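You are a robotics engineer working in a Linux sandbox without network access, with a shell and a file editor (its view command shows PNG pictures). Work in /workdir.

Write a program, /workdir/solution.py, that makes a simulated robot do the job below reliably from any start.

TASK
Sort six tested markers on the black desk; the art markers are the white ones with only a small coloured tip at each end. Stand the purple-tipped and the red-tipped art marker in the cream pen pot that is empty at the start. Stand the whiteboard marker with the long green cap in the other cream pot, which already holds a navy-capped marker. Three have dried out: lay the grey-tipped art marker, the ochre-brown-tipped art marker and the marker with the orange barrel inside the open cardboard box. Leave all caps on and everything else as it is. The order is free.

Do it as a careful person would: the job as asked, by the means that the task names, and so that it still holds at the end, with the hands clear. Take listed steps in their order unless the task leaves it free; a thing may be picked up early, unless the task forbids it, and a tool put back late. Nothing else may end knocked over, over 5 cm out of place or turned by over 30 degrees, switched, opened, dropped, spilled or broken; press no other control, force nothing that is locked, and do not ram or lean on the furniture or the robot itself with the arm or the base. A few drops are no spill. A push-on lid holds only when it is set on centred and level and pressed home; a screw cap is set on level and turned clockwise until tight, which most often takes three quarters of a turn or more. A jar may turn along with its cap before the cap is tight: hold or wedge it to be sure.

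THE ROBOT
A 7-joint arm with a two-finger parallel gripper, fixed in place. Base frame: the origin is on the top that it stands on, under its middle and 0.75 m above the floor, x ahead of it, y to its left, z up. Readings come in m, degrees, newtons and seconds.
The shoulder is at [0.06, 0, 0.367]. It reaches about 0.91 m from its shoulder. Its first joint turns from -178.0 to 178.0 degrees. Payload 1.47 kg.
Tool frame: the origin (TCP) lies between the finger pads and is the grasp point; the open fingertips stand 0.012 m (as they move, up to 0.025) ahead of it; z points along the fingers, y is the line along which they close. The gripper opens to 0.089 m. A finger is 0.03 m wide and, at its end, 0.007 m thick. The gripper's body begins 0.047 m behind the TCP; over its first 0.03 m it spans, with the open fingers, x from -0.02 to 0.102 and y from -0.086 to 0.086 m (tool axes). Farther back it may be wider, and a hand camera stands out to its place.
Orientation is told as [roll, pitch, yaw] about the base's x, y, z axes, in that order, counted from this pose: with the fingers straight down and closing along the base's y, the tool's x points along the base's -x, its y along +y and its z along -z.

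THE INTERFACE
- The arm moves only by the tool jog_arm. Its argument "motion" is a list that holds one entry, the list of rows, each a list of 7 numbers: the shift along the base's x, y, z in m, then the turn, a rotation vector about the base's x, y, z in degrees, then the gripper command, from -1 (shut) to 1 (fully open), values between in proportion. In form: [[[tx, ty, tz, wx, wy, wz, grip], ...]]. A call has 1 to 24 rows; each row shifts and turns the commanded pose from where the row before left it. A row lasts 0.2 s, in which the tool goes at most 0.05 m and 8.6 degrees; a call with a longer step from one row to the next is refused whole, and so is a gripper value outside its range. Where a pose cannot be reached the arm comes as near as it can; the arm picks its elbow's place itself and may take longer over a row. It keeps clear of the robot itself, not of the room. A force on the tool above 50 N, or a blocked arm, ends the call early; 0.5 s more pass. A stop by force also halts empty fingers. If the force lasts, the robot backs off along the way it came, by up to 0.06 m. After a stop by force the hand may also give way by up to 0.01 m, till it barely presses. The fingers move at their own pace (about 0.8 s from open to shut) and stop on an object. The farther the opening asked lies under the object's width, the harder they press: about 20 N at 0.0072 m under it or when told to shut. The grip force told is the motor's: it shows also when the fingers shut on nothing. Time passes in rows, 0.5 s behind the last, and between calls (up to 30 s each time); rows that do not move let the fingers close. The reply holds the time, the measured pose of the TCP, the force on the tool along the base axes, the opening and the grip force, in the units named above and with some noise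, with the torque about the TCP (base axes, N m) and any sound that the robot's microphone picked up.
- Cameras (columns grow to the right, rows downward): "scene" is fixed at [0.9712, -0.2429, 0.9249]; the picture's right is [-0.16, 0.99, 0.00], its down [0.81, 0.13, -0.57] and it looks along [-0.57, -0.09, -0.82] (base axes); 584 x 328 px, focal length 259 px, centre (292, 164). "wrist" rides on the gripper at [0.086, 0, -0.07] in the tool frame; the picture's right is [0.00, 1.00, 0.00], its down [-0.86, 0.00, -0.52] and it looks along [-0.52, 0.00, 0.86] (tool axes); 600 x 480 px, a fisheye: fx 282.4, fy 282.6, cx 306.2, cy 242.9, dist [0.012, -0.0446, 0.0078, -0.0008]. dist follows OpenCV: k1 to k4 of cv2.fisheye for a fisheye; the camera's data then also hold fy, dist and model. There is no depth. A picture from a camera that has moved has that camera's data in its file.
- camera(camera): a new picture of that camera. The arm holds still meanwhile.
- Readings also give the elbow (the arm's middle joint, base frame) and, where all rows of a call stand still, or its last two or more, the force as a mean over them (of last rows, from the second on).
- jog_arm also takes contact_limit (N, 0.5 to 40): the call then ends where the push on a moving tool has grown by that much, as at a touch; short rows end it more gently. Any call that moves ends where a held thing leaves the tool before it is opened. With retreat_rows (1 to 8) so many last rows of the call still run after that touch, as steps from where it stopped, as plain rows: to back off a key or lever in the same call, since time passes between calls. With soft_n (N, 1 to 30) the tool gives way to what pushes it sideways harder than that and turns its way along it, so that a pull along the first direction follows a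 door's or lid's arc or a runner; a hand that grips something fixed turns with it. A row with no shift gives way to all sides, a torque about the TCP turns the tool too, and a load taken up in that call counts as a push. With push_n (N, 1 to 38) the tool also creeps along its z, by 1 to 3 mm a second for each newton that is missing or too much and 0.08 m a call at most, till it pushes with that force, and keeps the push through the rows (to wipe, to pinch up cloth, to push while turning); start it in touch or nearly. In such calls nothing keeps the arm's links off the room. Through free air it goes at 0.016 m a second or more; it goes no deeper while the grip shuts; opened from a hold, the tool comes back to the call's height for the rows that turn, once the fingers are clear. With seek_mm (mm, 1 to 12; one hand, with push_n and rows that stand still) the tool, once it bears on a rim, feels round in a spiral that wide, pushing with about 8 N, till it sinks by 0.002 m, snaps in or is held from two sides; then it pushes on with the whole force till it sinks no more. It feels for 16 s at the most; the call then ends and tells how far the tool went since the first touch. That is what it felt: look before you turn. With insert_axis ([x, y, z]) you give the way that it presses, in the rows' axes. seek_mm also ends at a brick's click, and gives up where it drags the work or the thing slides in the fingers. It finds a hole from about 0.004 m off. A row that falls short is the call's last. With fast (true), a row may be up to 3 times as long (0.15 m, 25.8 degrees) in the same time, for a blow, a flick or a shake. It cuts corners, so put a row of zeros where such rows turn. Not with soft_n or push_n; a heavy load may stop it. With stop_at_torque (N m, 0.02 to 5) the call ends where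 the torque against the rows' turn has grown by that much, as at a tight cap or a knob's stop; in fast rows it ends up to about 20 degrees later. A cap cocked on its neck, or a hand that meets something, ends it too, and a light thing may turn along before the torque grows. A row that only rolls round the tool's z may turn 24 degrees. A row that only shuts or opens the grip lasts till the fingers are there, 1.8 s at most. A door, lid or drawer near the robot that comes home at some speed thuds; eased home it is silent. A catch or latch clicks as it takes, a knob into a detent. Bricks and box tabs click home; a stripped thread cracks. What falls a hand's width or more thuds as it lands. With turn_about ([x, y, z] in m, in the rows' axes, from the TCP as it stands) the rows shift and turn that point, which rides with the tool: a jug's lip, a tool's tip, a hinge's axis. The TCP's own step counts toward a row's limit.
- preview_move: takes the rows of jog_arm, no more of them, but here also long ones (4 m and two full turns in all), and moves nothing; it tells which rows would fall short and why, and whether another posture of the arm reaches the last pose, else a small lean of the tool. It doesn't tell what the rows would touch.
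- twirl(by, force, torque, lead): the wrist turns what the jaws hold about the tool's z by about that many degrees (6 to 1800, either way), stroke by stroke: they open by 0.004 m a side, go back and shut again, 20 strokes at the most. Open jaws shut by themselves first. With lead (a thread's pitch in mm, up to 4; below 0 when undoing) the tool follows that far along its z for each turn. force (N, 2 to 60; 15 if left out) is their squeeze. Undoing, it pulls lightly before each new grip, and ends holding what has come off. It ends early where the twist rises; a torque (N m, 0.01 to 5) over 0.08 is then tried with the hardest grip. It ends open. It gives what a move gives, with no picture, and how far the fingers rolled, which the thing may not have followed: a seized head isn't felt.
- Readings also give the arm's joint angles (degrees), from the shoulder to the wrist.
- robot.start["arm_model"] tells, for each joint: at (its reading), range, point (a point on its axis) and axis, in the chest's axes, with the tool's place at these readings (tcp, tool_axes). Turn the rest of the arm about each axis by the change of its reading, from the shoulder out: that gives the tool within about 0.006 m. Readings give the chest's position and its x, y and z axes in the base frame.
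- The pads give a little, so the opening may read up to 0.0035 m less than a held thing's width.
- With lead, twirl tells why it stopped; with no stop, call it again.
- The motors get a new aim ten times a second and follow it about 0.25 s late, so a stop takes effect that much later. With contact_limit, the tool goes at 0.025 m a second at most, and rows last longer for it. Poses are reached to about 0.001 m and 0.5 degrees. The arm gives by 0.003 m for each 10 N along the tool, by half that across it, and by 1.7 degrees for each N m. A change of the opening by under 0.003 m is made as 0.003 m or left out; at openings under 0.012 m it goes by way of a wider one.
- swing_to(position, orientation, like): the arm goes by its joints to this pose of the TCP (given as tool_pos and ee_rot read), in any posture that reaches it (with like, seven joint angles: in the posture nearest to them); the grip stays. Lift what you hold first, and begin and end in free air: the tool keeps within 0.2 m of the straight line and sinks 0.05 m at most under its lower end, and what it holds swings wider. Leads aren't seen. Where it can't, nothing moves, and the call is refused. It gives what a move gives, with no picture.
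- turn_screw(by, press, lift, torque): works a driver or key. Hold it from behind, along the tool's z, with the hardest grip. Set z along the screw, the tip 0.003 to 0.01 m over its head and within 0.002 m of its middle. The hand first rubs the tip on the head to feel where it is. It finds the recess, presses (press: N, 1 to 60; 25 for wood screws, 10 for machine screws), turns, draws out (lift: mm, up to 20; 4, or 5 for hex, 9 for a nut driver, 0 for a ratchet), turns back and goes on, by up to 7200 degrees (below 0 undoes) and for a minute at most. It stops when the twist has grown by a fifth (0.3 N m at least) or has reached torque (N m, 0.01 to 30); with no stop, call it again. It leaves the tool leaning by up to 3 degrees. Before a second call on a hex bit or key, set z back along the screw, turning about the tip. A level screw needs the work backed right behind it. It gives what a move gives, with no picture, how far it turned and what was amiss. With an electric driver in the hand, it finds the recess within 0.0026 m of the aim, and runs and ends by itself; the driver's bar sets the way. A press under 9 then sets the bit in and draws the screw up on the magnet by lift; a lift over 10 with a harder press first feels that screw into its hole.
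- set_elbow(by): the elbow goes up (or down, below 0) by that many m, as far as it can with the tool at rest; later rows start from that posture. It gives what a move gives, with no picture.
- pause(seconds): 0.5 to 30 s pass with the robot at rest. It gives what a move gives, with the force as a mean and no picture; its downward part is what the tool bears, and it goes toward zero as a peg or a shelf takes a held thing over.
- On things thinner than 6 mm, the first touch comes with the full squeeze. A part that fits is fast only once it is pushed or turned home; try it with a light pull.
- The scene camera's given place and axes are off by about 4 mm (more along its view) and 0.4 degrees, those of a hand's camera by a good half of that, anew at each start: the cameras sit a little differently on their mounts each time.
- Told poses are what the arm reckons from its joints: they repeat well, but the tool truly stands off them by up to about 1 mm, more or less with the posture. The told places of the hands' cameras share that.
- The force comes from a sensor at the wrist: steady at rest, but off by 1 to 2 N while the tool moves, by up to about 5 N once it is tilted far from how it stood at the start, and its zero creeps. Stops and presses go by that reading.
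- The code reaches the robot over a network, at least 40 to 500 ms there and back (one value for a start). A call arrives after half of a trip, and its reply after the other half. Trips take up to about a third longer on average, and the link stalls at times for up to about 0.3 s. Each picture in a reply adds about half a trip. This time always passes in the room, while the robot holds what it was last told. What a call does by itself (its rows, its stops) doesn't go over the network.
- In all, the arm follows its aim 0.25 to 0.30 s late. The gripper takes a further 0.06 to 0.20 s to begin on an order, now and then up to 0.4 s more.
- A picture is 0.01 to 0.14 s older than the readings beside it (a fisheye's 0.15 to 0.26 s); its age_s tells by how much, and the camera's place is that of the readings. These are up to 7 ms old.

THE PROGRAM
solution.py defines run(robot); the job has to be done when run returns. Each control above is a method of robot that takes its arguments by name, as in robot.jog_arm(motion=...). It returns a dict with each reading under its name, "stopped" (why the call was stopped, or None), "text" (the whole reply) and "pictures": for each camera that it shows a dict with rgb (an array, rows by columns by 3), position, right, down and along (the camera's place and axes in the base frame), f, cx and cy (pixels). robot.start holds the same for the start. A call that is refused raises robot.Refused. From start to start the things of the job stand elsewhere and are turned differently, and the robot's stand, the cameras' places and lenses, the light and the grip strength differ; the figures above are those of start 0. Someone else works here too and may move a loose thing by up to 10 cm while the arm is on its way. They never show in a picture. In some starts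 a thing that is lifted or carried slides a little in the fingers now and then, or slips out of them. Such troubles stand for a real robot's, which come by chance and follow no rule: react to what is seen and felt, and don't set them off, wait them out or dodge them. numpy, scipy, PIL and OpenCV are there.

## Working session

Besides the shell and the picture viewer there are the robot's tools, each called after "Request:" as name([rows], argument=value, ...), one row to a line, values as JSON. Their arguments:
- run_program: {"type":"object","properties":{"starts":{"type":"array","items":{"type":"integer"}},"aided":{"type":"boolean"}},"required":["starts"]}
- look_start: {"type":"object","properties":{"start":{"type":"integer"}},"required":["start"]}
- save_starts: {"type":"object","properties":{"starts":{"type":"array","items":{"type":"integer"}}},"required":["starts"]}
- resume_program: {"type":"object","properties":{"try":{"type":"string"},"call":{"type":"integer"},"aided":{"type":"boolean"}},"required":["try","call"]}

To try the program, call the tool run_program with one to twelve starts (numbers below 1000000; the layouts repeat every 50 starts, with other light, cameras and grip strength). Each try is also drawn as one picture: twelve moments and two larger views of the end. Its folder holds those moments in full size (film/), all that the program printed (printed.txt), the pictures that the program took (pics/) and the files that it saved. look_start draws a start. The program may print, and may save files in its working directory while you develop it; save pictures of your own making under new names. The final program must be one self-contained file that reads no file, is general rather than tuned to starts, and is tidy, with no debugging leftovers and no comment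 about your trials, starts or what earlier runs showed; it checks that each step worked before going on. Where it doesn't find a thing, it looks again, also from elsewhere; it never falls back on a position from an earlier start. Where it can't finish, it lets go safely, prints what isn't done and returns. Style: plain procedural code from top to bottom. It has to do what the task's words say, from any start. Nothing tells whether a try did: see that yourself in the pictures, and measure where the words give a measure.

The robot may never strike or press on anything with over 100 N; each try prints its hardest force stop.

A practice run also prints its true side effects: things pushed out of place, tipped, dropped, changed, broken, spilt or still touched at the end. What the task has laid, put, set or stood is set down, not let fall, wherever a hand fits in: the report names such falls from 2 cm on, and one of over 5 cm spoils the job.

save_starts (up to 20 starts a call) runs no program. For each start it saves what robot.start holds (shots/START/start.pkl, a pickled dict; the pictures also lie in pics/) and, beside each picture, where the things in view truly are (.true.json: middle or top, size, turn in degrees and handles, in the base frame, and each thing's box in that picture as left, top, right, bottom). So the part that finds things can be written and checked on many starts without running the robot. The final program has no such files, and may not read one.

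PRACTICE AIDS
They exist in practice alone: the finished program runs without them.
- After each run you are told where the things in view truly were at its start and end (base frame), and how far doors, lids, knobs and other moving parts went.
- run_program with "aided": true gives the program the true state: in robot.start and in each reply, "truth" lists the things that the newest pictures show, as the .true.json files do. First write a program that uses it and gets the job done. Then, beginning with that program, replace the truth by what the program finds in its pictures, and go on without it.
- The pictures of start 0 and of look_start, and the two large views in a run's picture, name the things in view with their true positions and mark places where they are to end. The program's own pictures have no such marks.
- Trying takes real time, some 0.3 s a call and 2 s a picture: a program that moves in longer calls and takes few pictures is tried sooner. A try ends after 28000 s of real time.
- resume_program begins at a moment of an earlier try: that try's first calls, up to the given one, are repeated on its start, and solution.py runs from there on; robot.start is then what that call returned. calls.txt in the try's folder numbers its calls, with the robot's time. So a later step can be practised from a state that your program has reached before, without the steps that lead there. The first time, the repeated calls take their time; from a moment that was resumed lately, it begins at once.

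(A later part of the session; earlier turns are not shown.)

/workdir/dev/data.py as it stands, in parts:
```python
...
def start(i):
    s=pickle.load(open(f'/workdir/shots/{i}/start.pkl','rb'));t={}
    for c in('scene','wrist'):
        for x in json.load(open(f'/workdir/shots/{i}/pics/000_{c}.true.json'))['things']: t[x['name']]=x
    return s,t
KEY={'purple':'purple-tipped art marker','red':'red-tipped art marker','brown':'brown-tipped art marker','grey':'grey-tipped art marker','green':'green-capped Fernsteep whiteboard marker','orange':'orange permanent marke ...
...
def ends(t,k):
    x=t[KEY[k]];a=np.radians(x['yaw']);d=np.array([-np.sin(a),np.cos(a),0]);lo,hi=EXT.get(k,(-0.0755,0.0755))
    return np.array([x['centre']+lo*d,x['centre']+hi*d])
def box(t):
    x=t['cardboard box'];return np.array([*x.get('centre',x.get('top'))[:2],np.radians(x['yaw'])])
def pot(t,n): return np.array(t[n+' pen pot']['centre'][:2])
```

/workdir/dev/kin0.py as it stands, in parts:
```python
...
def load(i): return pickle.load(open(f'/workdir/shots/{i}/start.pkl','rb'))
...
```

```bash
cd /workdir; cat dev/parts/1_see.py; cat dev/data.py; cat dev/t_see2.py; cat dev/xlib.py
```

```text
# ---------------------------------------------------------------- pictures

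def white_of(picture):
    """The colour that white things have in this camera."""
    pixels = picture['rgb'].reshape(-1, 3).astype(float)
    least, most = pixels.min(1), pixels.max(1)
    neutral = (most < 250) & (most - least < 0.25 * most)
    bright = np.percentile(least[neutral], 97)
    white = np.median(pixels[neutral & (least > 0.75 * bright)], 0)
    return white * bright / white.mean()


def hue_of(rgb):
    """Red over green and green over blue, relative to the brightness."""
    return -np.diff(rgb, axis=-1) / (rgb.mean(-1, keepdims=True) + 0.05)


def make_view(picture, white):
    """A picture with one map per material; glare and what shows no desk are NaN."""
    raw = picture['rgb']
    rgb = cv2.GaussianBlur(raw.astype(np.float32), (0, 0), 0.6) / white.astype(np.float32)
    hue = hue_of(cv2.GaussianBlur(rgb, (0, 0), 0.8))
    glare = cv2.morphologyEx((raw.min(2) > 240).astype(np.uint8), cv2.MORPH_OPEN, np.ones((4, 4)))
    blind = cv2.dilate(glare, np.ones((5, 5))) > 0
    if 'dist' in picture:
        rows, columns = np.indices(blind.shape)
        blind |= (rows > 418) | (np.hypot(columns - picture['cx'], rows - picture['cy']) > 295)
    rgb[blind] = np.nan
    light, red, yellow = rgb.mean(2), hue[..., 0], hue[..., 1]
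    cream = ramp(yellow, 0.03, 0.08) * ramp(yellow, 0.30, 0.22) * ramp(red, 0.17, 0.11) * ramp(red, -0.03, 0.02)
    card = ramp(yellow, 0.13, 0.22) * ramp(red, 0.12, 0.20) * ramp(red, 0.60, 0.45)
    return dict(picture, rgb=rgb, light=light, white=np.minimum(rgb.min(2), 1.1),
                orange=np.clip(rgb[..., 0] - 1.6 * rgb[..., 2], 0, 1) * ramp(yellow, 0.1, 0.3) * 2,
                cream=cream * ramp(light, 0.15, 0.45), card=card * ramp(light, 0.08, 0.25))


def pixels_of(view, points):
    """Where points lie in the picture, as columns and rows."""
    rays = points - view['position']
    x, y, z = rays @ view['right'], rays @ view['down'], rays @ view['along']
    if 'dist' in view:
        off = np.hypot(x, y) + 1e-9
        angle = np.minimum(np.arctan2(off, z), 1.3)
        scale = angle * np.polyval([*view['dist'][::-1], 1], angle ** 2) / off
    else:
        scale = 1 / np.maximum(z, 0.01)
    return view['cx'] + view['f'] * x * scale, view['cy'] + view.get('fy', view['f']) * y * scale


def sample(view, key, points):
    """The values of a map where the points appear."""
    columns, rows = (c.reshape(len(points), -1).astype(np.float32) for c in pixels_of(view, points))
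    values = cv2.remap(view[key], columns, rows, cv2.INTER_LINEAR, borderValue=(np.nan,) * 4)
    return values.reshape(points.shape[:-1] + view[key].shape[2:])


def seen_mean(values, share=0.6):
    """The mean of each trial's visible samples, lowered when less than that share is visible."""
    values = values.reshape(len(values), -1)
    return np.nansum(values, 1) / np.maximum(np.isfinite(values).sum(1), share * values.shape[1])


def pixel_size(view, points):
    return norm(points - view['position']) / view['f']


def edge_step(view, key, points, outward, wide):
    """How much a map falls across an outline, taken both closely and more widely."""
    near = 1.2 * pixel_size(view, points)[..., None]
    steps = [sample(view, key, points - d * outward) - sample(view, key, points + d * outward)
             for d in (near, np.maximum(wide, 1.5 * near))]
    return (steps[0] + steps[1]) / 2


# ---------------------------------------------------------------- how well a shape fits a view

def pot_score(view, places):
    """Cream inside the outline of a pot, none outside, and the dark ring along its near rim."""
    foot = vector(places[:, 0], places[:, 1], 0.0)[:, None]
    to_camera = view['position'] - foot
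    facing = np.arctan2(to_camera[..., 1], to_camera[..., 0])
    taper = (POT_TOP_RADIUS - POT_FOOT_RADIUS) / POT_HEIGHT
    spread = (POT_FOOT_RADIUS + taper * view['position'][2]) / (norm(to_camera[..., :2]) + 1e-6)
    limb = np.arccos(np.minimum(spread, 1))
    steps = np.linspace(-1, 1, 14)
    turns = np.hstack([0.8 * limb * steps[::2], np.pi + (np.pi - limb) * steps, limb * np.sign(steps)])
    heights = np.hstack([np.full(7, 0.002), np.full(14, POT_HEIGHT - 0.004), 0.1 * np.abs(steps)])
    radii = POT_FOOT_RADIUS + taper * heights - 0.0015 * (heights > 0.105)
    outward = level(facing + turns)
    outline = foot + radii[:, None] * outward + heights[:, None] * UP
    edges = seen_mean(edge_step(view, 'cream', outline, outward, 0.006), 0.4)
    outward = level(facing + 1.1 * steps)
    ring = foot + 0.0445 * outward + (POT_HEIGHT - 0.003) * UP
    inside = sample(view, 'light', ring - 0.010 * outward)
    dark = 1 - sample(view, 'light', ring) / (inside + 0.05)
    rim = seen_mean(ramp(dark, 0, 0.7) * sample(view, 'cream', ring - 0.012 * outward))
    return 0.7 * edges + 0.3 * rim


def box_points(poses, local):
    """Points given in the box's own frame, for each pose (x, y, yaw)."""
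    long, across = level(poses[:, 2])[:, None], level(poses[:, 2] + np.pi / 2)[:, None]
    middle = vector(poses[:, 0], poses[:, 1], 0.0)[:, None]
    return middle + local[..., :1] * long + local[..., 1:2] * across + local[..., 2:] * UP


def box_score(view, poses):
    """Cardboard inside the outline of the box and none outside."""
    long, short = np.linspace(-0.85, 0.85, 7), np.linspace(-0.75, 0.75, 5)
    local = np.vstack([vector(long, side, 0.0) for side in (-1, 1)] + [vector(side, short, 0.0) for side in (-1, 1)])
    foot = box_points(poses, local * [*BOX_HALF, 0])
    outward = box_points(poses * [0, 0, 1], np.trunc(local))
    from_outside = dot(view['position'] - foot, outward) > 0
    outline = foot + np.where(from_outside, 0, BOX_HEIGHT)[..., None] * UP
    edges = seen_mean(edge_step(view, 'card', outline, outward, 0.008), 0.7)
    filled = seen_mean(sample(view, 'card', box_points(poses, local * [0.05, 0.02, 0] + BOX_HEIGHT * UP)))
    return edges * ramp(filled, 0.1, 0.45)


def marker_scores(view, name, ends):
    """How well a marker's outline fits between these ends, and the hue found at its tips."""
    kind = MARKERS[name]
    key, radius, (first, last) = kind['barrel'], kind['radius'], kind['body']
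    along = unit(ends[:, 1] - ends[:, 0])[:, None]
    tips = np.concatenate([np.linspace(*stretch, 3) for stretch in kind['tips']])
    stations = np.concatenate([np.linspace(first + 0.004, last - 0.004, 12), [first, last], tips])
    axis = ends[:, :1] + stations[:, None] * along
    side = unit(np.cross(along, axis - view['position']))
    skin = axis + radius * np.cross(along, side)
    barrel = sample(view, key, axis[:, :12])
    scale = np.maximum(seen_mean(barrel, 0.3), 0.3)[:, None]
    flanks = [edge_step(view, key, axis[:, :12] + s * 0.9 * radius * side[:, :12], s * side[:, :12], 0.003)
              for s in (-1, 1)]
    sides = seen_mean(np.tanh(np.hstack(flanks) / scale / 0.5))
    stops = edge_step(view, key, skin[:, 12:14], along * [[-1], [1]], 0.004)
    stops = seen_mean(np.tanh(stops / scale / 0.5), 0.7)
    filled = seen_mean(ramp(barrel, 0.15, 0.35))
    tip_points = (axis[:, 14:] + skin[:, 14:]) / 2
    return filled * (0.65 * sides + 0.35 * stops), hue_of(sample(view, 'rgb', tip_points))


def lying(name, poses, height=0.0):
    """The ends of a marker lying flat at each pose (x, y, yaw)."""
    kind = MARKERS[name]
    middle = vector(poses[:, 0], poses[:, 1], height + kind['radius'])
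    return middle[:, None] + level(poses[:, 2])[:, None] * [[-kind['length'] / 2], [kind['length'] / 2]]


def bars_in(view, key, middle, span, count):
    """Poses (x, y, yaw) of the clearest marker-wide bars of a map, seen from above."""
    step = 0.002
    ticks = np.arange(-span, span, step)
    top = np.nan_to_num(sample(view, key, vector(middle[0] + ticks, middle[1] + ticks[:, None], 0.008)))
    size, centre = top.shape, ((len(ticks) - 1) / 2,) * 2
    yaws, strengths = np.arange(0, np.pi, np.pi / 36), []
    for yaw in yaws:
        turn = cv2.getRotationMatrix2D(centre, np.degrees(yaw), 1)
        lines = cv2.blur(cv2.warpAffine(top, turn, size), (45, 1))
        core, gaps = cv2.blur(lines, (1, 3)), cv2.erode(lines, np.ones((4, 1)))
        bar = core - np.maximum(np.roll(gaps, 5, 0), np.roll(gaps, -5, 0))
        strengths.append(cv2.warpAffine(bar, turn, size, flags=cv2.WARP_INVERSE_MAP | cv2.INTER_LINEAR))
    strength, heading, bars = np.max(strengths, 0), yaws[np.argmax(strengths, 0)], []
    while len(bars) < count and strength.max() > 0.05:
        row, column = np.unravel_index(strength.argmax(), size)
        yaw = heading[row, column]
        bars.append([middle[0] + ticks[column], middle[1] + ticks[row], yaw])
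        reach = np.array([np.cos(yaw), np.sin(yaw)]) * 0.06 / step
        cv2.line(strength, *(np.rint([column, row] + s * reach).astype(int).tolist() for s in (-1, 1)), 0, 7)
    return np.reshape(bars, (-1, 3))


import json,pickle,numpy as np
def start(i):
    s=pickle.load(open(f'/workdir/shots/{i}/start.pkl','rb'));t={}
    for c in('scene','wrist'):
        for x in json.load(open(f'/workdir/shots/{i}/pics/000_{c}.true.json'))['things']: t[x['name']]=x
    return s,t
KEY={'purple':'purple-tipped art marker','red':'red-tipped art marker','brown':'brown-tipped art marker','grey':'grey-tipped art marker','green':'green-capped Fernsteep whiteboard marker','orange':'orange permanent marker'}
EXT={'green':(-0.061,0.071),'orange':(-0.0705,0.076)}
def ends(t,k):
    x=t[KEY[k]];a=np.radians(x['yaw']);d=np.array([-np.sin(a),np.cos(a),0]);lo,hi=EXT.get(k,(-0.0755,0.0755))
    return np.array([x['centre']+lo*d,x['centre']+hi*d])
def box(t):
    x=t['cardboard box'];return np.array([*x.get('centre',x.get('top'))[:2],np.radians(x['yaw'])])
def pot(t,n): return np.array(t[n+' pen pot']['centre'][:2])
import sys,time,pickle;sys.path.insert(0,'/workdir/dev')
from sol import *;import data
np.set_printoptions(precision=2,suppress=True,linewidth=200)
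L4=pickle.load(open('/workdir/runs/004_start2/log.pkl','rb'));L6=pickle.load(open('/workdir/runs/006_start2/log.pkl','rb'))
s,t=data.start(2);W=white_of(s['pictures']['wrist'])
V=[('2/%d'%k,L4[k][2]['pictures']['wrist'],W,t) for k in (0,2,3)]+[('paper',L6[7][2]['pictures']['wrist'],W,None)]
for i in (6,7,0,12,17,25,33,11):
    s,t=data.start(i);p=s['pictures']['wrist'];V.append((str(i),p,white_of(p),t))
for tag,p,W,t in V:
    v=make_view(p,W);print(tag,p['position'])
    for n in GOALS:
        if t is None:
            if n not in('purple','green'):continue
            x0=np.array([0.569,0.271,np.pi/2] if n=='purple' else [0.48,0.288,np.pi/2])
        else:
            e=data.ends(t,n);d=e[1]-e[0];x0=np.array([*e.mean(0)[:2],np.arctan2(d[1],d[0])])
        sp=np.array([0.012,0.012,0.1])
        x,c=search(lambda X:-marker_scores(v,n,lying(n,X))[0],x0-sp,x0+sp,100,6)
        h=marker_scores(v,n,lying(n,x[None]))[1][0]
        B=bars_in(v,MARKERS[n]['barrel'],x0,0.3,60);dd=[k for k,b in enumerate(B) if abs(dot(b[:2]-x[:2],level(x[2]+np.pi/2)[:2]))<0.006 and norm(b[:2]-x[:2])<0.04 and abs(np.sin(b[2]-x[2]))<0.15]
        print('  %-6s %.2f'%(n,-c),'along %.1f across %.1f yaw %.1f'%(1e3*dot(x[:2]-x0[:2],level(x0[2])[:2]),1e3*dot(x[:2]-x0[:2],level(x0[2]+np.pi/2)[:2]),np.degrees(x[2]-x0[2])),h[:3].mean(0),h[3:].mean(0),'bar',dd[:1],len(B))
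import numpy as np, pickle, time, os
from scipy.spatial.transform import Rotation as Rot
R0=np.diag([-1.,1,-1])
def pose(r): return np.array(r['tool_pos']),Rot.from_euler('xyz',r['ee_rot'],degrees=True).as_matrix()@R0
def rpy(R): return Rot.from_matrix(R@R0).as_euler('xyz',degrees=True).tolist()
def rv(v): return Rot.from_rotvec(v,degrees=True).as_matrix()
def fk(m,q):
    R=np.eye(3);p=np.array([0,0,0.367]);pts=[];axs=[]
    for i in range(7):
        a=np.array(m['axis'][i]);a/=np.linalg.norm(a);c=np.array(m['point'][i])
        pts.append(R@c+p);axs.append(R@a)
        Ri=Rot.from_rotvec(a*np.radians(q[i]-m['at'][i])).as_matrix()
        p=p+R@(c-Ri@c);R=R@Ri
    return R@np.array(m['tcp'])+p,R@np.array(m['tool_axes']).T,np.array(pts),np.array(axs)
S={}
def init(robot):
    S['r']=robot.start;S['robot']=robot;S['g']=1.0;S['log']=[]
def note(r,tag=''):
    S['r']=r
    print(tag,r['clock'],r['tool_pos'],r['ee_rot'],r['joint angles'],'F',r['wrist_force'],'w',r['gripper_width'],r['stopped'],list(r.get('pictures',{})))
    return r
def line(p,R,g=None,step=0.04,**kw):
    if g is not None:S['g']=g
    p0,Ra=pose(S['r']);d=np.array(p)-p0;w=Rot.from_matrix(R@Ra.T).as_rotvec(degrees=True)
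    n=max(1,int(np.ceil(max(np.linalg.norm(d)/step,np.linalg.norm(w)/8))))
    rows=[[*map(float,d/n),*map(float,w/n),S['g']]]*n
    for k in range(0,n,24):
        r=note(S['robot'].jog_arm(motion=[rows[k:k+24]],**kw),'line')
    return r
def swing(p,R,like=None):
    try:
        kw={} if like is None else dict(like=[float(x) for x in like])
        return note(S['robot'].swing_to(position=[float(x) for x in p],orientation=rpy(R),**kw),'swing')
    except S['robot'].Refused as e: print('refused',e)
def snap(c,tag=''):
    r=S['robot'].camera(camera=c);S['log'].append((tag,c,r));return r
def dump(): pickle.dump(S['log'],open('log.pkl','wb'))
def tool(yaw,tilt=0,roll=0):
    """camera side toward yaw; tilt>0 points the fingers toward the camera side"""
    return rv([0,0,yaw])@rv([0,-tilt,0])@rv([roll,0,0])@np.diag([1.,-1,-1])
def opening(w): return 2*w/0.089-1
def truth(*names):
    r=S['robot'].camera(camera='scene');r2=S['robot'].camera(camera='wrist')
    T={t['name']:t for t in r['truth']+r2['truth']}
    for n,t in T.items():
        if any(n.startswith(a) for a in names):print('   TRUE',n,t.get('centre'),t.get('yaw'),t.get('tilt'),t.get('foot_top_z'))
    return T
def shot(tag):
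    r=S['robot'].camera(camera='wrist');S['log'].append((tag,dict(S['r']),r));return r
def grip(w):
    S['g']=opening(w) if w>0 else -1
    return note(S['robot'].jog_arm(motion=[[[0,0,0,0,0,0,S['g']]]]),'grip')
```

```bash
cd /workdir; cat dev/t_see1.py dev/mont.py dev/kin0.py; cat shots/2/pics/000_scene.true.json | head -c 5000; ls view
```

```text
import sys,time;sys.path.insert(0,'/workdir/dev')
from sol import *;import data
np.set_printoptions(precision=3,suppress=True,linewidth=200)
def peaks(view,score,grid,n,apart):
    s=np.concatenate([score(view,g) for g in np.array_split(grid,len(grid)//4000+1)]);out=[]
    for _ in range(n):
        k=s.argmax();span=np.array([0.015,0.015,0.2])[:grid.shape[1]]
        x,c=search(lambda X:-score(view,X),grid[k]-span,grid[k]+span,100,6);out.append((x,-c));s[norm(grid[:,:2]-x[:2])<apart]=-1
    return out
g=np.mgrid[0:1.1:0.008,-0.8:0.9:0.008].reshape(2,-1).T
for cam in('scene','wrist'):
  for i in range(0,40,1 if cam=='scene' else 3):
    s,t=data.start(i);p=s['pictures'][cam];v=make_view(p,white_of(p));t0=time.time()
    gg=g[np.nan_to_num(sample(v,'cream',vector(g[:,0],g[:,1],0.1)[:,None]+0.02*level(np.arange(6.)))).mean(1)>0.2]
    P=peaks(v,pot_score,gg,3,0.07);T=[data.pot(t,n) for n in('front','back')]
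    gb=g[np.nan_to_num(sample(v,'card',vector(g[:,0],g[:,1],0.04)[:,None]+0.02*level(np.arange(6.)))).mean(1)>0.5]
    gb=np.vstack([np.c_[gb,np.full(len(gb),a)] for a in np.arange(0,np.pi,0.17)])
    B=peaks(v,box_score,gb,2,0.1) if len(gb) else [];b=data.box(t)
    print(cam,i,'pots',' '.join('%.2f/%.0f'%(c,1e3*min(norm(x-y) for y in T)) for x,c in P),'| box',' '.join('%.2f/%.0f/%.0f'%(c,1e3*norm(x[:2]-b[:2]),(np.degrees(x[2]-b[2])+90)%180-90) for x,c in B),'%.1fs'%(time.time()-t0))
import pickle,sys,cv2,numpy as np
def load(i): return pickle.load(open(f'/workdir/shots/{i}/start.pkl','rb'))
if __name__=='__main__':
    cam=sys.argv[1]; ids=list(map(int,sys.argv[3:])); ims=[]
    for i in ids:
        im=load(i)['pictures'][cam]['rgb'][:,:,::-1].copy()
        cv2.putText(im,str(i),(5,20),0,0.7,(0,255,255),2); ims.append(im)
    while len(ims)%3: ims.append(np.zeros_like(ims[0]))
    cv2.imwrite(sys.argv[2],np.vstack([np.hstack(ims[k:k+3]) for k in range(0,len(ims),3)]))
import pickle,numpy as np
from scipy.spatial.transform import Rotation as Rot
def load(i): return pickle.load(open(f'/workdir/shots/{i}/start.pkl','rb'))
def fk(m,q):
    R=np.eye(3);p=np.zeros(3);pts=[];axs=[]
    for i in range(7):
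        a=np.array(m['axis'][i]);a/=np.linalg.norm(a);c=np.array(m['point'][i])
        pts.append(R@c+p);axs.append(R@a)
        Ri=Rot.from_rotvec(a*np.radians(q[i]-m['at'][i])).as_matrix()
        p=p+R@(c-Ri@c);R=R@Ri
    return R@np.array(m['tcp'])+p,R@np.array(m['tool_axes']).T,np.array(pts),np.array(axs)
if __name__=='__main__':
    np.set_printoptions(precision=4,suppress=True)
    for i in (0,3):
        m=load(i)['arm_model']
        print(m['range'])
        for x in fk(m,np.zeros(7)): print(x)
    for j4 in (-3,0,5,10,15,20,23,25,30,40,60,120,150,170,181):
        p,R,pts,_=fk(m,[0,0,0,j4,0,0,0]);print(j4,np.linalg.norm(pts[4]-pts[1]))
{"time_s": 0.0, "things": [{"name": "purple-tipped art marker", "centre": [0.64, 0.07, 0.007], "size": [0.015, 0.014, 0.134], "yaw": 0.0, "tilt": 90, "foot_top_z": [0.0, 0.014], "box": [292, 205, 311, 237]}, {"name": "front pen pot", "centre": [0.86, 0.247, 0.057], "size": [0.091, 0.091, 0.113], "yaw": 159.0, "tilt": 0, "foot_top_z": [0.0, 0.113], "box": [393, 155, 439, 210]}, {"name": "green-capped Fernsteep whiteboard marker", "centre": [0.73, 0.082, 0.008], "size": [0.016, 0.016, 0.122], "yaw": 0.0, "tilt": 90, "foot_top_z": [0.0, 0.016], "box": [327, 216, 347, 253]}, {"name": "back pen pot", "centre": [0.807, 0.378, 0.057], "size": [0.091, 0.091, 0.113], "yaw": 20.0, "tilt": 0, "foot_top_z": [0.0, 0.113], "box": [386, 115, 428, 165]}, {"name": "brown-tipped art marker", "centre": [0.82, 0.03, 0.007], "size": [0.015, 0.014, 0.134], "yaw": 0.0, "tilt": 90, "foot_top_z": [0.0, 0.014], "box": [360, 245, 377, 281]}, {"name": "cardboard box", "top": [0.283, 0.102, 0.003], "size": [0.166, 0.096], "yaw": 137.0}, {"name": "orange permanent marker", "centre": [0.56, 0.082, 0.008], "size": [0.016, 0.016, 0.141], "yaw": 0.0, "tilt": 90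, "foot_top_z": [0.0, 0.016], "box": [259, 190, 284, 230]}, {"name": "grey-tipped art marker", "centre": [0.89, 0.03, 0.007], "size": [0.015, 0.014, 0.134], "yaw": 0.0, "tilt": 90, "foot_top_z": [0.0, 0.014], "box": [391, 256, 407, 294]}, {"name": "red-tipped art marker", "centre": [0.69, -0.06, 0.007], "size": [0.015, 0.014, 0.134], "yaw": 90.0, "tilt": 90, "foot_top_z": [0.0, 0.014], "box": [280, 265, 319, 287]}, {"name": "cardboard box", "centre": [0.283, 0.102, 0.023], "size": [0.175, 0.105, 0.045], "yaw": 137.0, "tilt": 0, "foot_top_z": [0.0, 0.045], "box": [154, 129, 213, 198]}]}a.png
b.png
c.png
m1.png
m2.png
```

View /workdir/start0/pics/000_scene.png

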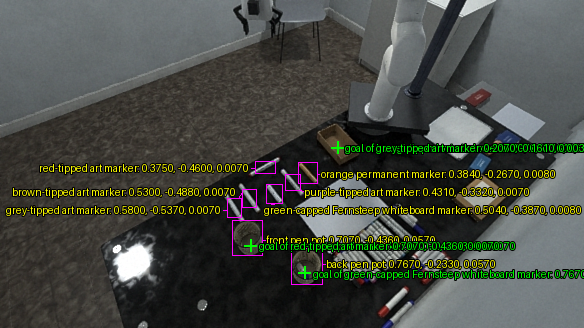

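```bash
cd /workdir; python3 -c "
import sys;sys.path.insert(0,'dev')
import data,numpy as np
np.set_printoptions(precision=3,suppress=True,linewidth=220)
for i in range(40):
    s,t=data.start(i)
    o='%2d '%i
    try:
        o+='box %s '%np.array([*data.box(t)[:2],np.degrees(data.box(t)[2])])
    except Exception as e:o+='box? '
    for n in('front','back'):
        try:o+='%s %s '%(n[0],data.pot(t,n))
        except:o+=n+'? '
    for n in('grey','red','orange'):
        try:o+='%s %s %d '%(n[:2],data.ends(t,n).mean(0)[:2],t[data.KEY[n]]['yaw'])
        except:o+=n+'? '
    print(o,'tcp',np.array(s['tool_pos']),'cam',np.array(s['pictures']['scene']['position']))
"
```

```text
 0 box [ 0.207 -0.161 41.   ] f [ 0.707 -0.436] b [ 0.767 -0.233] gr [ 0.58  -0.537] -45 re [ 0.375 -0.46 ] 45 or [ 0.386 -0.265] -45  tcp [ 0.076 -0.511  0.43 ] cam [ 0.971 -0.243  0.925]
 1 box [   0.288    0.007 -161.   ] f [0.807 0.238] b [0.707 0.378] gr [0.79 0.03] 0 re [ 0.59 -0.06] 90 or [0.46  0.085] 0  tcp [0.352 0.401 0.408] cam [ 0.676 -0.547  0.728]
 2 box [  0.283   0.102 137.   ] f [0.86  0.247] b [0.807 0.378] gr [0.89 0.03] 0 re [ 0.69 -0.06] 90 or [0.56  0.085] 0  tcp [0.381 0.09  0.434] cam [ 0.826 -0.408  0.842]
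 3 box [  0.223   0.092 -53.   ] f [0.899 0.233] b [0.807 0.378] gr [0.89 0.03] 0 re [ 0.69 -0.06] 90 or [0.56  0.085] 0  tcp [0.381 0.374 0.372] cam [1.079 0.357 0.914]
 4 box [ 0.224 -0.047 -6.   ] f [0.846 0.23 ] b [0.807 0.378] gr [0.89 0.03] 0 re [ 0.69 -0.06] 90 or [0.56  0.085] 0  tcp [0.371 0.239 0.407] cam [ 1.475 -0.404  0.89 ]
 5 box [ 0.319  0.026 75.   ] f [0.781 0.21 ] b [0.707 0.378] gr [0.79 0.03] 0 re [ 0.59 -0.06] 90 or [0.46  0.085] 0  tcp [ 0.364 -0.267  0.39 ] cam [ 0.681 -0.537  0.804]
 6 box [ 0.292  0.12  97.   ] f [0.915 0.214] b [0.807 0.378] gr [0.89 0.03] 0 re [ 0.69 -0.06] 90 or [0.56  0.085] 0  tcp [0.462 0.032 0.326] cam [ 1.249 -0.212  0.599]
 7 box [   0.241    0.074 -158.   ] f [0.815 0.235] b [0.707 0.378] gr [0.79 0.03] 0 re [ 0.59 -0.06] 90 or [0.46  0.085] 0  tcp [0.407 0.084 0.431] cam [ 1.431 -0.334  0.889]
 8 box [  0.277  -0.067 -16.   ] f [0.881 0.217] b [0.807 0.378] gr [0.89 0.03] 0 re [ 0.69 -0.06] 90 or [0.56  0.085] 0  tcp [0.371 0.275 0.426] cam [ 0.949 -0.422  0.887]
 9 box [  0.256   0.066 -66.   ] f [0.848 0.242] b [0.807 0.378] gr [0.89 0.03] 0 re [ 0.69 -0.06] 90 or [0.56  0.085] 0  tcp [ 0.386 -0.065  0.426] cam [ 0.602 -0.584  0.714]
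10 box [  0.319  -0.031 -23.   ] f [0.817 0.221] b [0.707 0.378] gr [0.79 0.03] 0 re [ 0.59 -0.06] 90 or [0.46  0.085] 0  tcp [0.305 0.356 0.357] cam [1.259 0.476 0.642]
11 box [0.81 0.29 4.  ] f [0.291 0.073] b [ 0.343 -0.078] gr [0.26 0.27] 180 re [0.46 0.36] -90 or [0.59  0.215] 180  tcp [0.269 0.293 0.354] cam [0.69  0.67  0.909]
12 box [  0.314  -0.026 -40.   ] f [0.744 0.186] b [0.707 0.378] gr [0.79 0.03] 0 re [ 0.59 -0.06] 90 or [0.46  0.085] 0  tcp [0.455 0.182 0.359] cam [ 0.451 -0.51   0.756]
13 box [  0.791   0.349 137.   ] f [0.292 0.13 ] b [ 0.343 -0.028] gr [0.26 0.32] 180 re [0.46 0.41] -90 or [0.59  0.265] 180  tcp [0.41  0.189 0.358] cam [1.076 0.397 0.9  ]
14 box [ 0.845  0.199 60.   ] f [0.303 0.103] b [ 0.342 -0.078] gr [0.26 0.27] 180 re [0.46 0.36] -90 or [0.59  0.214] 180  tcp [0.421 0.211 0.333] cam [-0.029  0.633  0.714]
15 box [ 0.23   0.011 19.   ] f [0.84  0.213] b [0.807 0.378] gr [0.89 0.03] 0 re [ 0.69 -0.06] 90 or [0.56  0.085] 0  tcp [0.467 0.259 0.396] cam [1.476 0.133 1.044]
16 box [ 0.27  -0.052 13.   ] f [0.9  0.21] b [0.807 0.378] gr [0.89 0.03] 0 re [ 0.69 -0.06] 90 or [0.56  0.085] 0  tcp [0.315 0.39  0.38 ] cam [ 1.075 -0.769  0.951]
17 box [0.324 0.014 8.   ] f [0.761 0.228] b [0.707 0.378] gr [0.79 0.03] 0 re [ 0.59 -0.06] 90 or [0.46  0.085] 0  tcp [0.452 0.099 0.346] cam [ 0.469 -0.313  0.865]
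18 box [   0.23     0.053 -154.   ] f [0.861 0.237] b [0.807 0.378] gr [0.89 0.03] 0 re [ 0.69 -0.06] 90 or [0.56  0.085] 0  tcp [0.375 0.271 0.37 ] cam [ 1.162 -0.147  0.758]
19 box [ 0.273  0.139 47.   ] f [0.867 0.213] b [0.807 0.378] gr [0.89 0.03] 0 re [ 0.69 -0.06] 90 or [0.56  0.085] 0  tcp [0.307 0.428 0.377] cam [ 0.649 -0.494  0.758]
20 box [   0.219    0.137 -101.   ] f [0.808 0.21 ] b [0.707 0.378] gr [0.79 0.03] 0 re [ 0.59 -0.06] 90 or [0.46  0.085] 0  tcp [ 0.378 -0.102  0.43 ] cam [1.049 0.149 0.886]
21 box [ 0.289  0.067 35.   ] f [0.784 0.215] b [0.707 0.378] gr [0.79 0.03] 0 re [ 0.59 -0.06] 90 or [0.46  0.085] 0  tcp [0.411 0.074 0.335] cam [ 0.75  -0.382  0.776]
22 box [   0.328    0.032 -116.   ] f [0.812 0.209] b [0.707 0.378] gr [0.79 0.03] 0 re [ 0.59 -0.06] 90 or [0.46  0.085] 0  tcp [0.443 0.134 0.329] cam [1.024 0.031 0.859]
23 box [  0.238   0.028 -70.   ] f [0.838 0.24 ] b [0.807 0.378] gr [0.89 0.03] 0 re [ 0.69 -0.06] 90 or [0.56  0.085] 0  tcp [0.403 0.029 0.361] cam [ 1.034 -0.148  0.871]
24 box [ 0.82   0.341 17.   ] f [0.307 0.114] b [ 0.343 -0.028] gr [0.26 0.32] 180 re [0.46 0.41] -90 or [0.59  0.264] 180  tcp [0.436 0.121 0.356] cam [-0.131  0.342  0.855]
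25 box [  0.304   0.053 -79.   ] f [0.912 0.182] b [0.807 0.378] gr [0.89 0.03] 0 re [ 0.69 -0.06] 90 or [0.56  0.085] 0  tcp [0.476 0.005 0.405] cam [ 0.65  -0.454  0.862]
26 box [   0.272    0.08  -109.   ] f [0.857 0.237] b [0.807 0.378] gr [0.89 0.03] 0 re [ 0.69 -0.06] 90 or [0.56  0.085] 0  tcp [ 0.431 -0.185  0.385] cam [ 0.955 -0.374  0.823]
27 box [  0.222   0.184 159.   ] f [0.418 0.709] b [0.233 0.767] gr [0.538 0.58 ] 45 re [0.46  0.375] 135 or [0.265 0.386] 45  tcp [0.376 0.379 0.394] cam [0.624 0.043 0.912]
28 box [  0.267  -0.052 -17.   ] f [0.842 0.23 ] b [0.807 0.378] gr [0.89 0.03] 0 re [ 0.69 -0.06] 90 or [0.56  0.085] 0  tcp [ 0.452 -0.099  0.368] cam [1.028 0.377 0.947]
29 box [  0.251   0.073 -59.   ] f [0.898 0.198] b [0.807 0.378] gr [0.89 0.03] 0 re [ 0.69 -0.06] 90 or [0.56  0.085] 0  tcp [ 0.411 -0.214  0.34 ] cam [1.111 0.244 0.869]
30 box [  0.277  -0.032 -72.   ] f [0.8   0.211] b [0.707 0.378] gr [0.79 0.03] 0 re [ 0.59 -0.06] 90 or [0.46  0.085] 0  tcp [0.363 0.392 0.384] cam [ 0.788 -0.344  0.915]
31 box [   0.295    0.046 -170.   ] f [0.8  0.23] b [0.707 0.378] gr [0.79 0.03] 0 re [ 0.59 -0.06] 90 or [0.46  0.085] 0  tcp [0.466 0.063 0.345] cam [ 0.375 -0.438  0.757]
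32 box [ 0.164 -0.167  8.   ] f [ 0.711 -0.419] b [ 0.767 -0.233] gr [ 0.58  -0.537] -45 re [ 0.375 -0.46 ] 45 or [ 0.386 -0.265] -45  tcp [ 0.369 -0.122  0.388] cam [ 0.045 -0.567  0.95 ]
33 box [   0.318    0.02  -166.   ] f [0.803 0.172] b [0.707 0.378] gr [0.79 0.03] 0 re [ 0.59 -0.06] 90 or [0.46  0.085] 0  tcp [ 0.413 -0.027  0.432] cam [ 0.608 -0.533  0.743]
34 box [  0.329   0.003 136.   ] f [0.788 0.239] b [0.707 0.378] gr [0.79 0.03] 0 re [ 0.59 -0.06] 90 or [0.46  0.085] 0  tcp [ 0.457 -0.078  0.396] cam [ 1.217 -0.137  0.653]
35 box [ 0.293  0.081 25.   ] f [0.787 0.179] b [0.707 0.378] gr [0.79 0.03] 0 re [ 0.59 -0.06] 90 or [0.46  0.085] 0  tcp [0.353 0.401 0.423] cam [ 0.37  -0.558  0.654]
36 box [ 0.842  0.225 58.   ] f [0.282 0.119] b [ 0.342 -0.078] gr [0.26 0.27] 180 re [0.46 0.36] -90 or [0.59  0.214] 180  tcp [ 0.448 -0.117  0.365] cam [ 0.985 -0.202  0.937]
37 box [  0.327  -0.002 -87.   ] f [0.812 0.225] b [0.707 0.378] gr [0.79 0.03] 0 re [ 0.59 -0.06] 90 or [0.46  0.085] 0  tcp [0.431 0.096 0.366] cam [ 0.748 -0.45   0.743]
38 box [ 0.135 -0.19  52.   ] f [ 0.683 -0.418] b [ 0.767 -0.233] gr [ 0.58  -0.537] -45 re [ 0.375 -0.46 ] 45 or [ 0.386 -0.265] -45  tcp [ 0.18  -0.308  0.412] cam [ 0.146 -0.715  0.939]
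39 box [  0.812   0.33  178.   ] f [0.292 0.068] b [ 0.342 -0.078] gr [0.26 0.27] 180 re [0.46 0.36] -90 or [0.59  0.214] 180  tcp [ 0.369 -0.007  0.409] cam [1.184 0.203 0.879]
```

```bash
cd /workdir; python3 -c "
import pickle,cv2,numpy as np
L4=pickle.load(open('runs/004_start2/log.pkl','rb'));L6=pickle.load(open('runs/006_start2/log.pkl','rb'))
print([(a,b) for a,b,c in L4])
ims=[L4[k][2]['pictures']['wrist']['rgb'] for k in range(len(L4)) if L4[k][1]=='wrist'][:6]
while len(ims)<6: ims.append(ims[0]*0)
cv2.imwrite('view/a.png',np.vstack([np.hstack(ims[:3]),np.hstack(ims[3:6])])[:,:,::-1])
ims=[L6[k][2]['pictures']['wrist']['rgb'] for k in (0,1,2,3,6,7)]
cv2.imwrite('view/b.png',np.vstack([np.hstack(ims[:3]),np.hstack(ims[3:6])])[:,:,::-1])
"
```

```text
[('over', 'wrist'), ('over', 'scene'), ('over2', 'wrist'), ('close', 'wrist'), ('close2', 'wrist'), ('pots', 'wrist'), ('pots2', 'wrist'), ('row', 'wrist'), ('box', 'wrist'), ('hand0', 'scene'), ('hand1', 'scene'), ('hand2', 'scene'), ('hand3', 'scene'), ('hand4', 'scene'), ('hand5', 'scene')]
```

View /workdir/view/a.png

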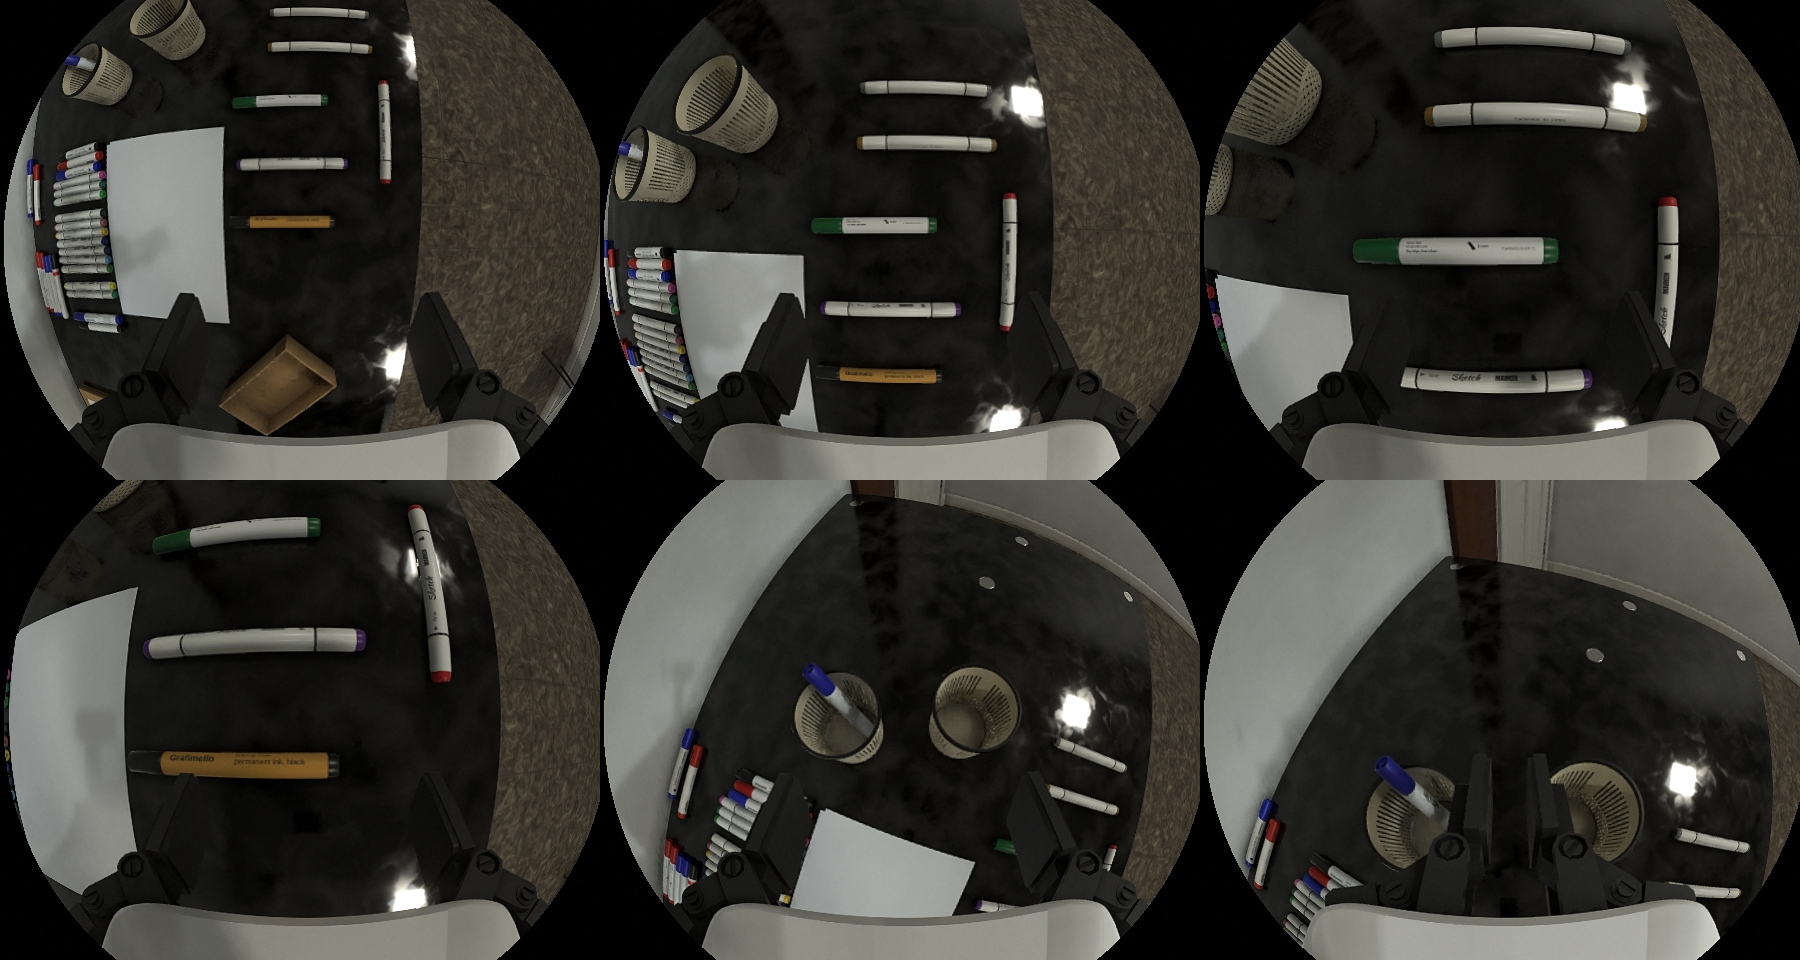

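View /workdir/view/b.png

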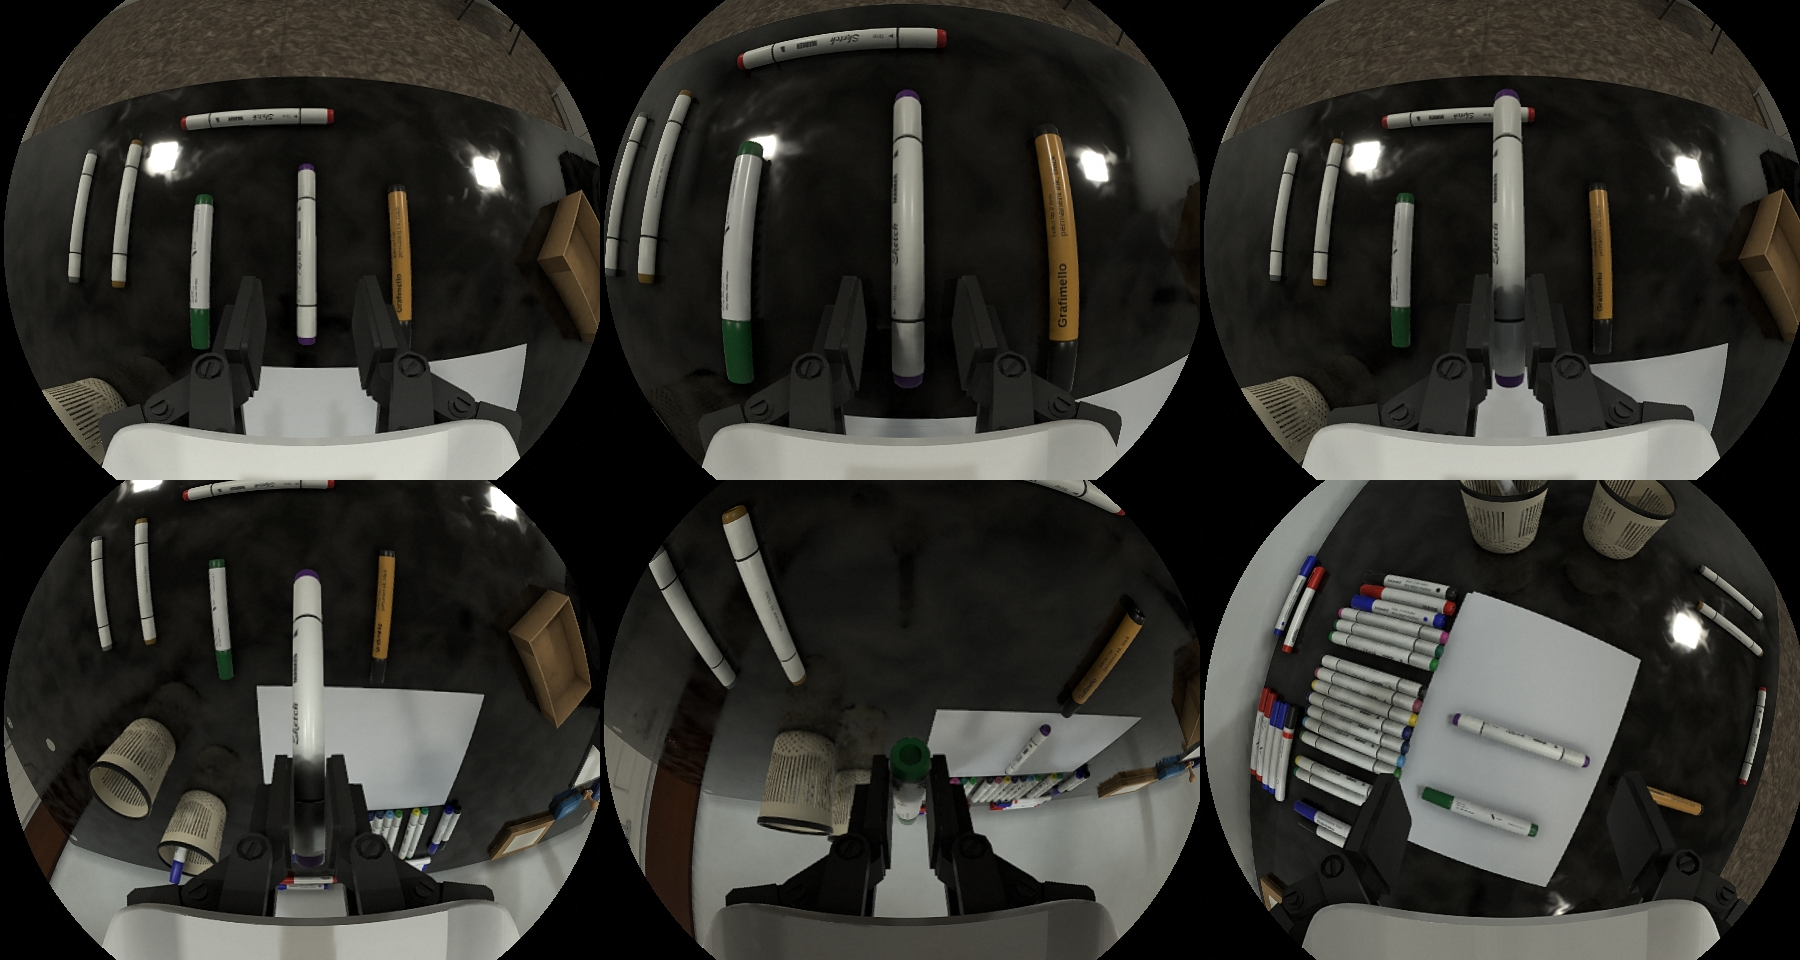

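```bash
cd /workdir; python3 -c "
import sys;sys.path.insert(0,'dev')
import pickle,cv2,numpy as np,data
L4=pickle.load(open('runs/004_start2/log.pkl','rb'))
ims=[L4[k][2]['pictures']['scene']['rgb'] for k in range(9,15)]
ims=[np.clip((i/255.)**0.55*255,0,255).astype(np.uint8) for i in ims]
cv2.imwrite('view/a.png',np.vstack([np.hstack(ims[:3]),np.hstack(ims[3:6])])[:,:,::-1])
print({tuple(data.start(i)[0]['chest position']) for i in range(40)})
s=data.start(2)[0];print(s.keys());print(s['text'])
"; cat dev/x2.py | head -60
```

```text
{(0.0002, 0.0003, 0.367), (0.0002, -0.0001, 0.3669), (-0.0002, 0.0, 0.3671), (-0.0001, -0.0001, 0.3668), (-0.0001, -0.0, 0.3671), (-0.0001, 0.0001, 0.367), (0.0001, -0.0001, 0.367), (0.0, -0.0001, 0.3672), (0.0, -0.0002, 0.3669), (0.0001, 0.0002, 0.367), (-0.0001, 0.0, 0.367), (0.0001, 0.0001, 0.3671), (-0.0002, 0.0001, 0.3668), (-0.0001, 0.0001, 0.3669), (0.0001, -0.0001, 0.3669), (-0.0, -0.0, 0.367), (0.0001, 0.0002, 0.3669), (-0.0001, 0.0002, 0.3671), (0.0001, 0.0001, 0.367), (0.0, -0.0001, 0.367), (0.0, 0.0002, 0.3671), (-0.0001, -0.0001, 0.367), (-0.0, -0.0, 0.3669), (-0.0001, -0.0, 0.3668), (0.0, 0.0001, 0.3671), (0.0001, -0.0001, 0.3672), (0.0002, -0.0001, 0.367), (0.0002, 0.0, 0.3669), (-0.0001, -0.0001, 0.3669), (-0.0001, 0.0, 0.3667)}
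dict_keys(['stopped', 'text', 'clock', 'tool_pos', 'ee_rot', 'wrist_force', 'wrist_torque', 'gripper_width', 'finger_force', 'joint angles', 'elbow', 'chest position', 'chest axes', 'pictures', 'arm_model'])
clock: 0.0
tool_pos: [0.3814, 0.0901, 0.4337]
ee_rot: [0.0, 0.0, -0.1]
wrist_force: [0.0, 0.0, 0.0]
wrist_torque: [0.0, 0.0, 0.0]
gripper_width: 0.0889
finger_force: 0.0
joint angles: [85.5, -48.3, -44.8, 123.5, -31.9, 94.3, -130.5]
elbow: [0.0819, -0.196, 0.5898]
chest position: [0.0, -0.0001, 0.367]
chest axes: [[1.0, 0.0, 0.0], [0.0, 1.0, 0.0], [0.0, 0.0, 1.0]]
def run(robot):
    init(robot)
    swing([0.55,0.05,0.3],tool(0,20),[0,0,0,90,0,70,0])
    line([0.7,-0.08,0.1],tool(0,45),g=-1)
    for tilt in (30,45,55):
        for z in (0.03,):
            line([0.8,-0.08,0.1],tool(0,tilt))
            line([0.82,-0.08,z],tool(0,tilt))
            rows=[[0.004,0,0,0,0,0,-1]]*24
            print(robot.preview_move(motion=[rows])['text'])
            r=note(robot.jog_arm(motion=[rows]),'far');print(r['text'])
            r=note(robot.pause(seconds=1),'pause')
    # touch heights
    for tilt,roll,w in ((0,0,0.0),(0,0,0.03),(30,0,0.03),(45,0,0.03),(-30,0,0.03),(0,20,0.0),(0,20,0.03)):
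        line([0.5,-0.05,0.06],tool(0,tilt,roll),g=opening(w))
        line([0.5,-0.05,0.036],tool(0,tilt,roll))
        r=line([0.5,-0.05,0.01],tool(0,tilt,roll),step=0.002,contact_limit=3);print('TOUCH',tilt,roll,w)
        r=note(robot.pause(seconds=0.5),'pause')
    print(r['text'])
```

View /workdir/view/a.png

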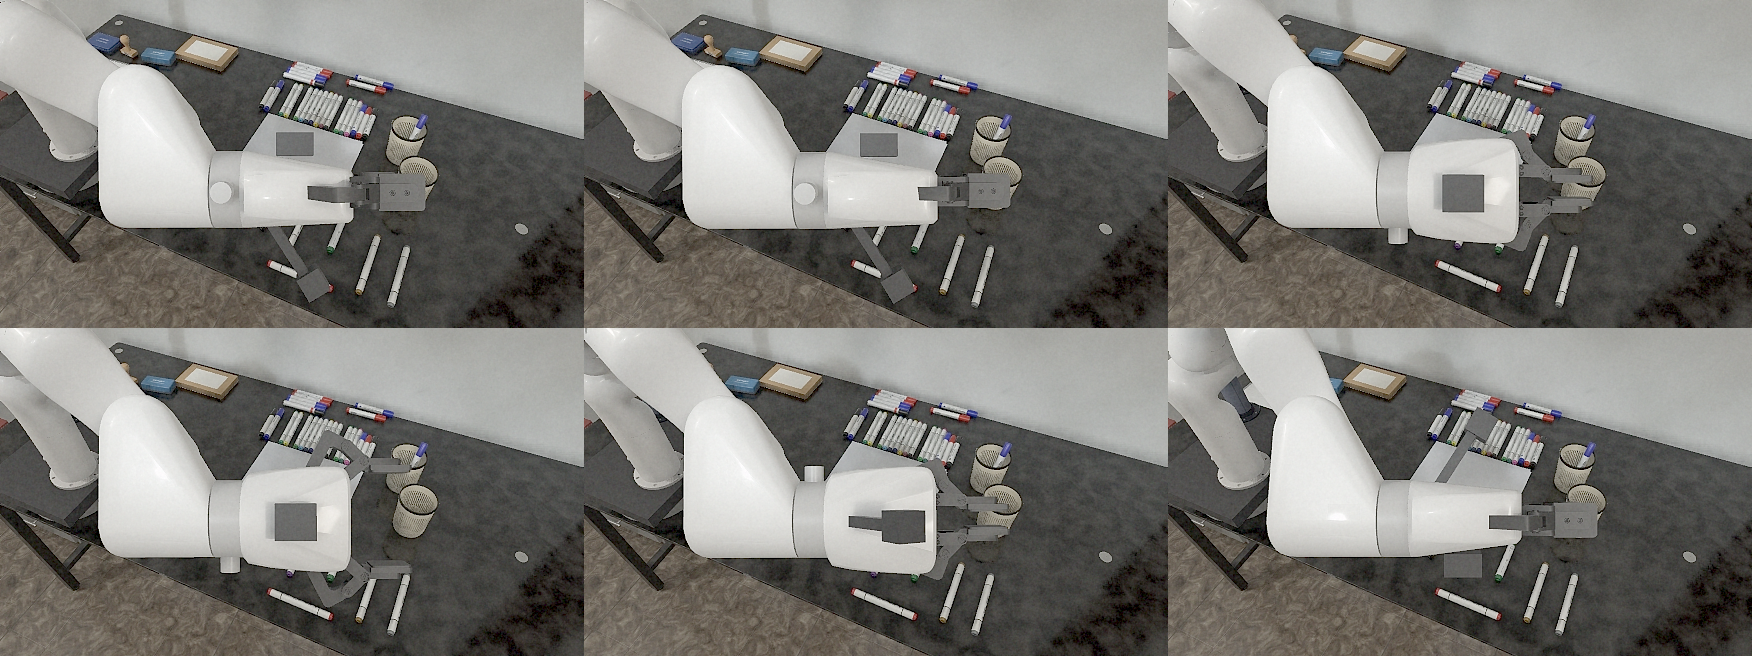

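```bash
cd /workdir; sed -n 1,80p dev/x1.py | grep -n -i -B2 -A8 hand; python3 -c "
import pickle,cv2,numpy as np
L4=pickle.load(open('runs/004_start2/log.pkl','rb'))
ims=[L4[k][2]['pictures']['scene']['rgb'][120:270,290:450] for k in (11,13)]
ims=[cv2.resize(np.clip((i/255.)**0.5*255,0,255).astype(np.uint8),None,fx=5,fy=5,interpolation=cv2.INTER_CUBIC) for i in ims]
cv2.imwrite('view/a.png',np.hstack(ims)[:,:,::-1])
"
```

```text
18-        if k==0: line([0.5,-0.1,0.45],tool(0,40))
19-        if swing(P+0.10*Z,R):
20:            line(P+0.1*Z,R,g=g);robot.pause(seconds=1);snap('scene','hand%d'%k)
21-    dump()
```

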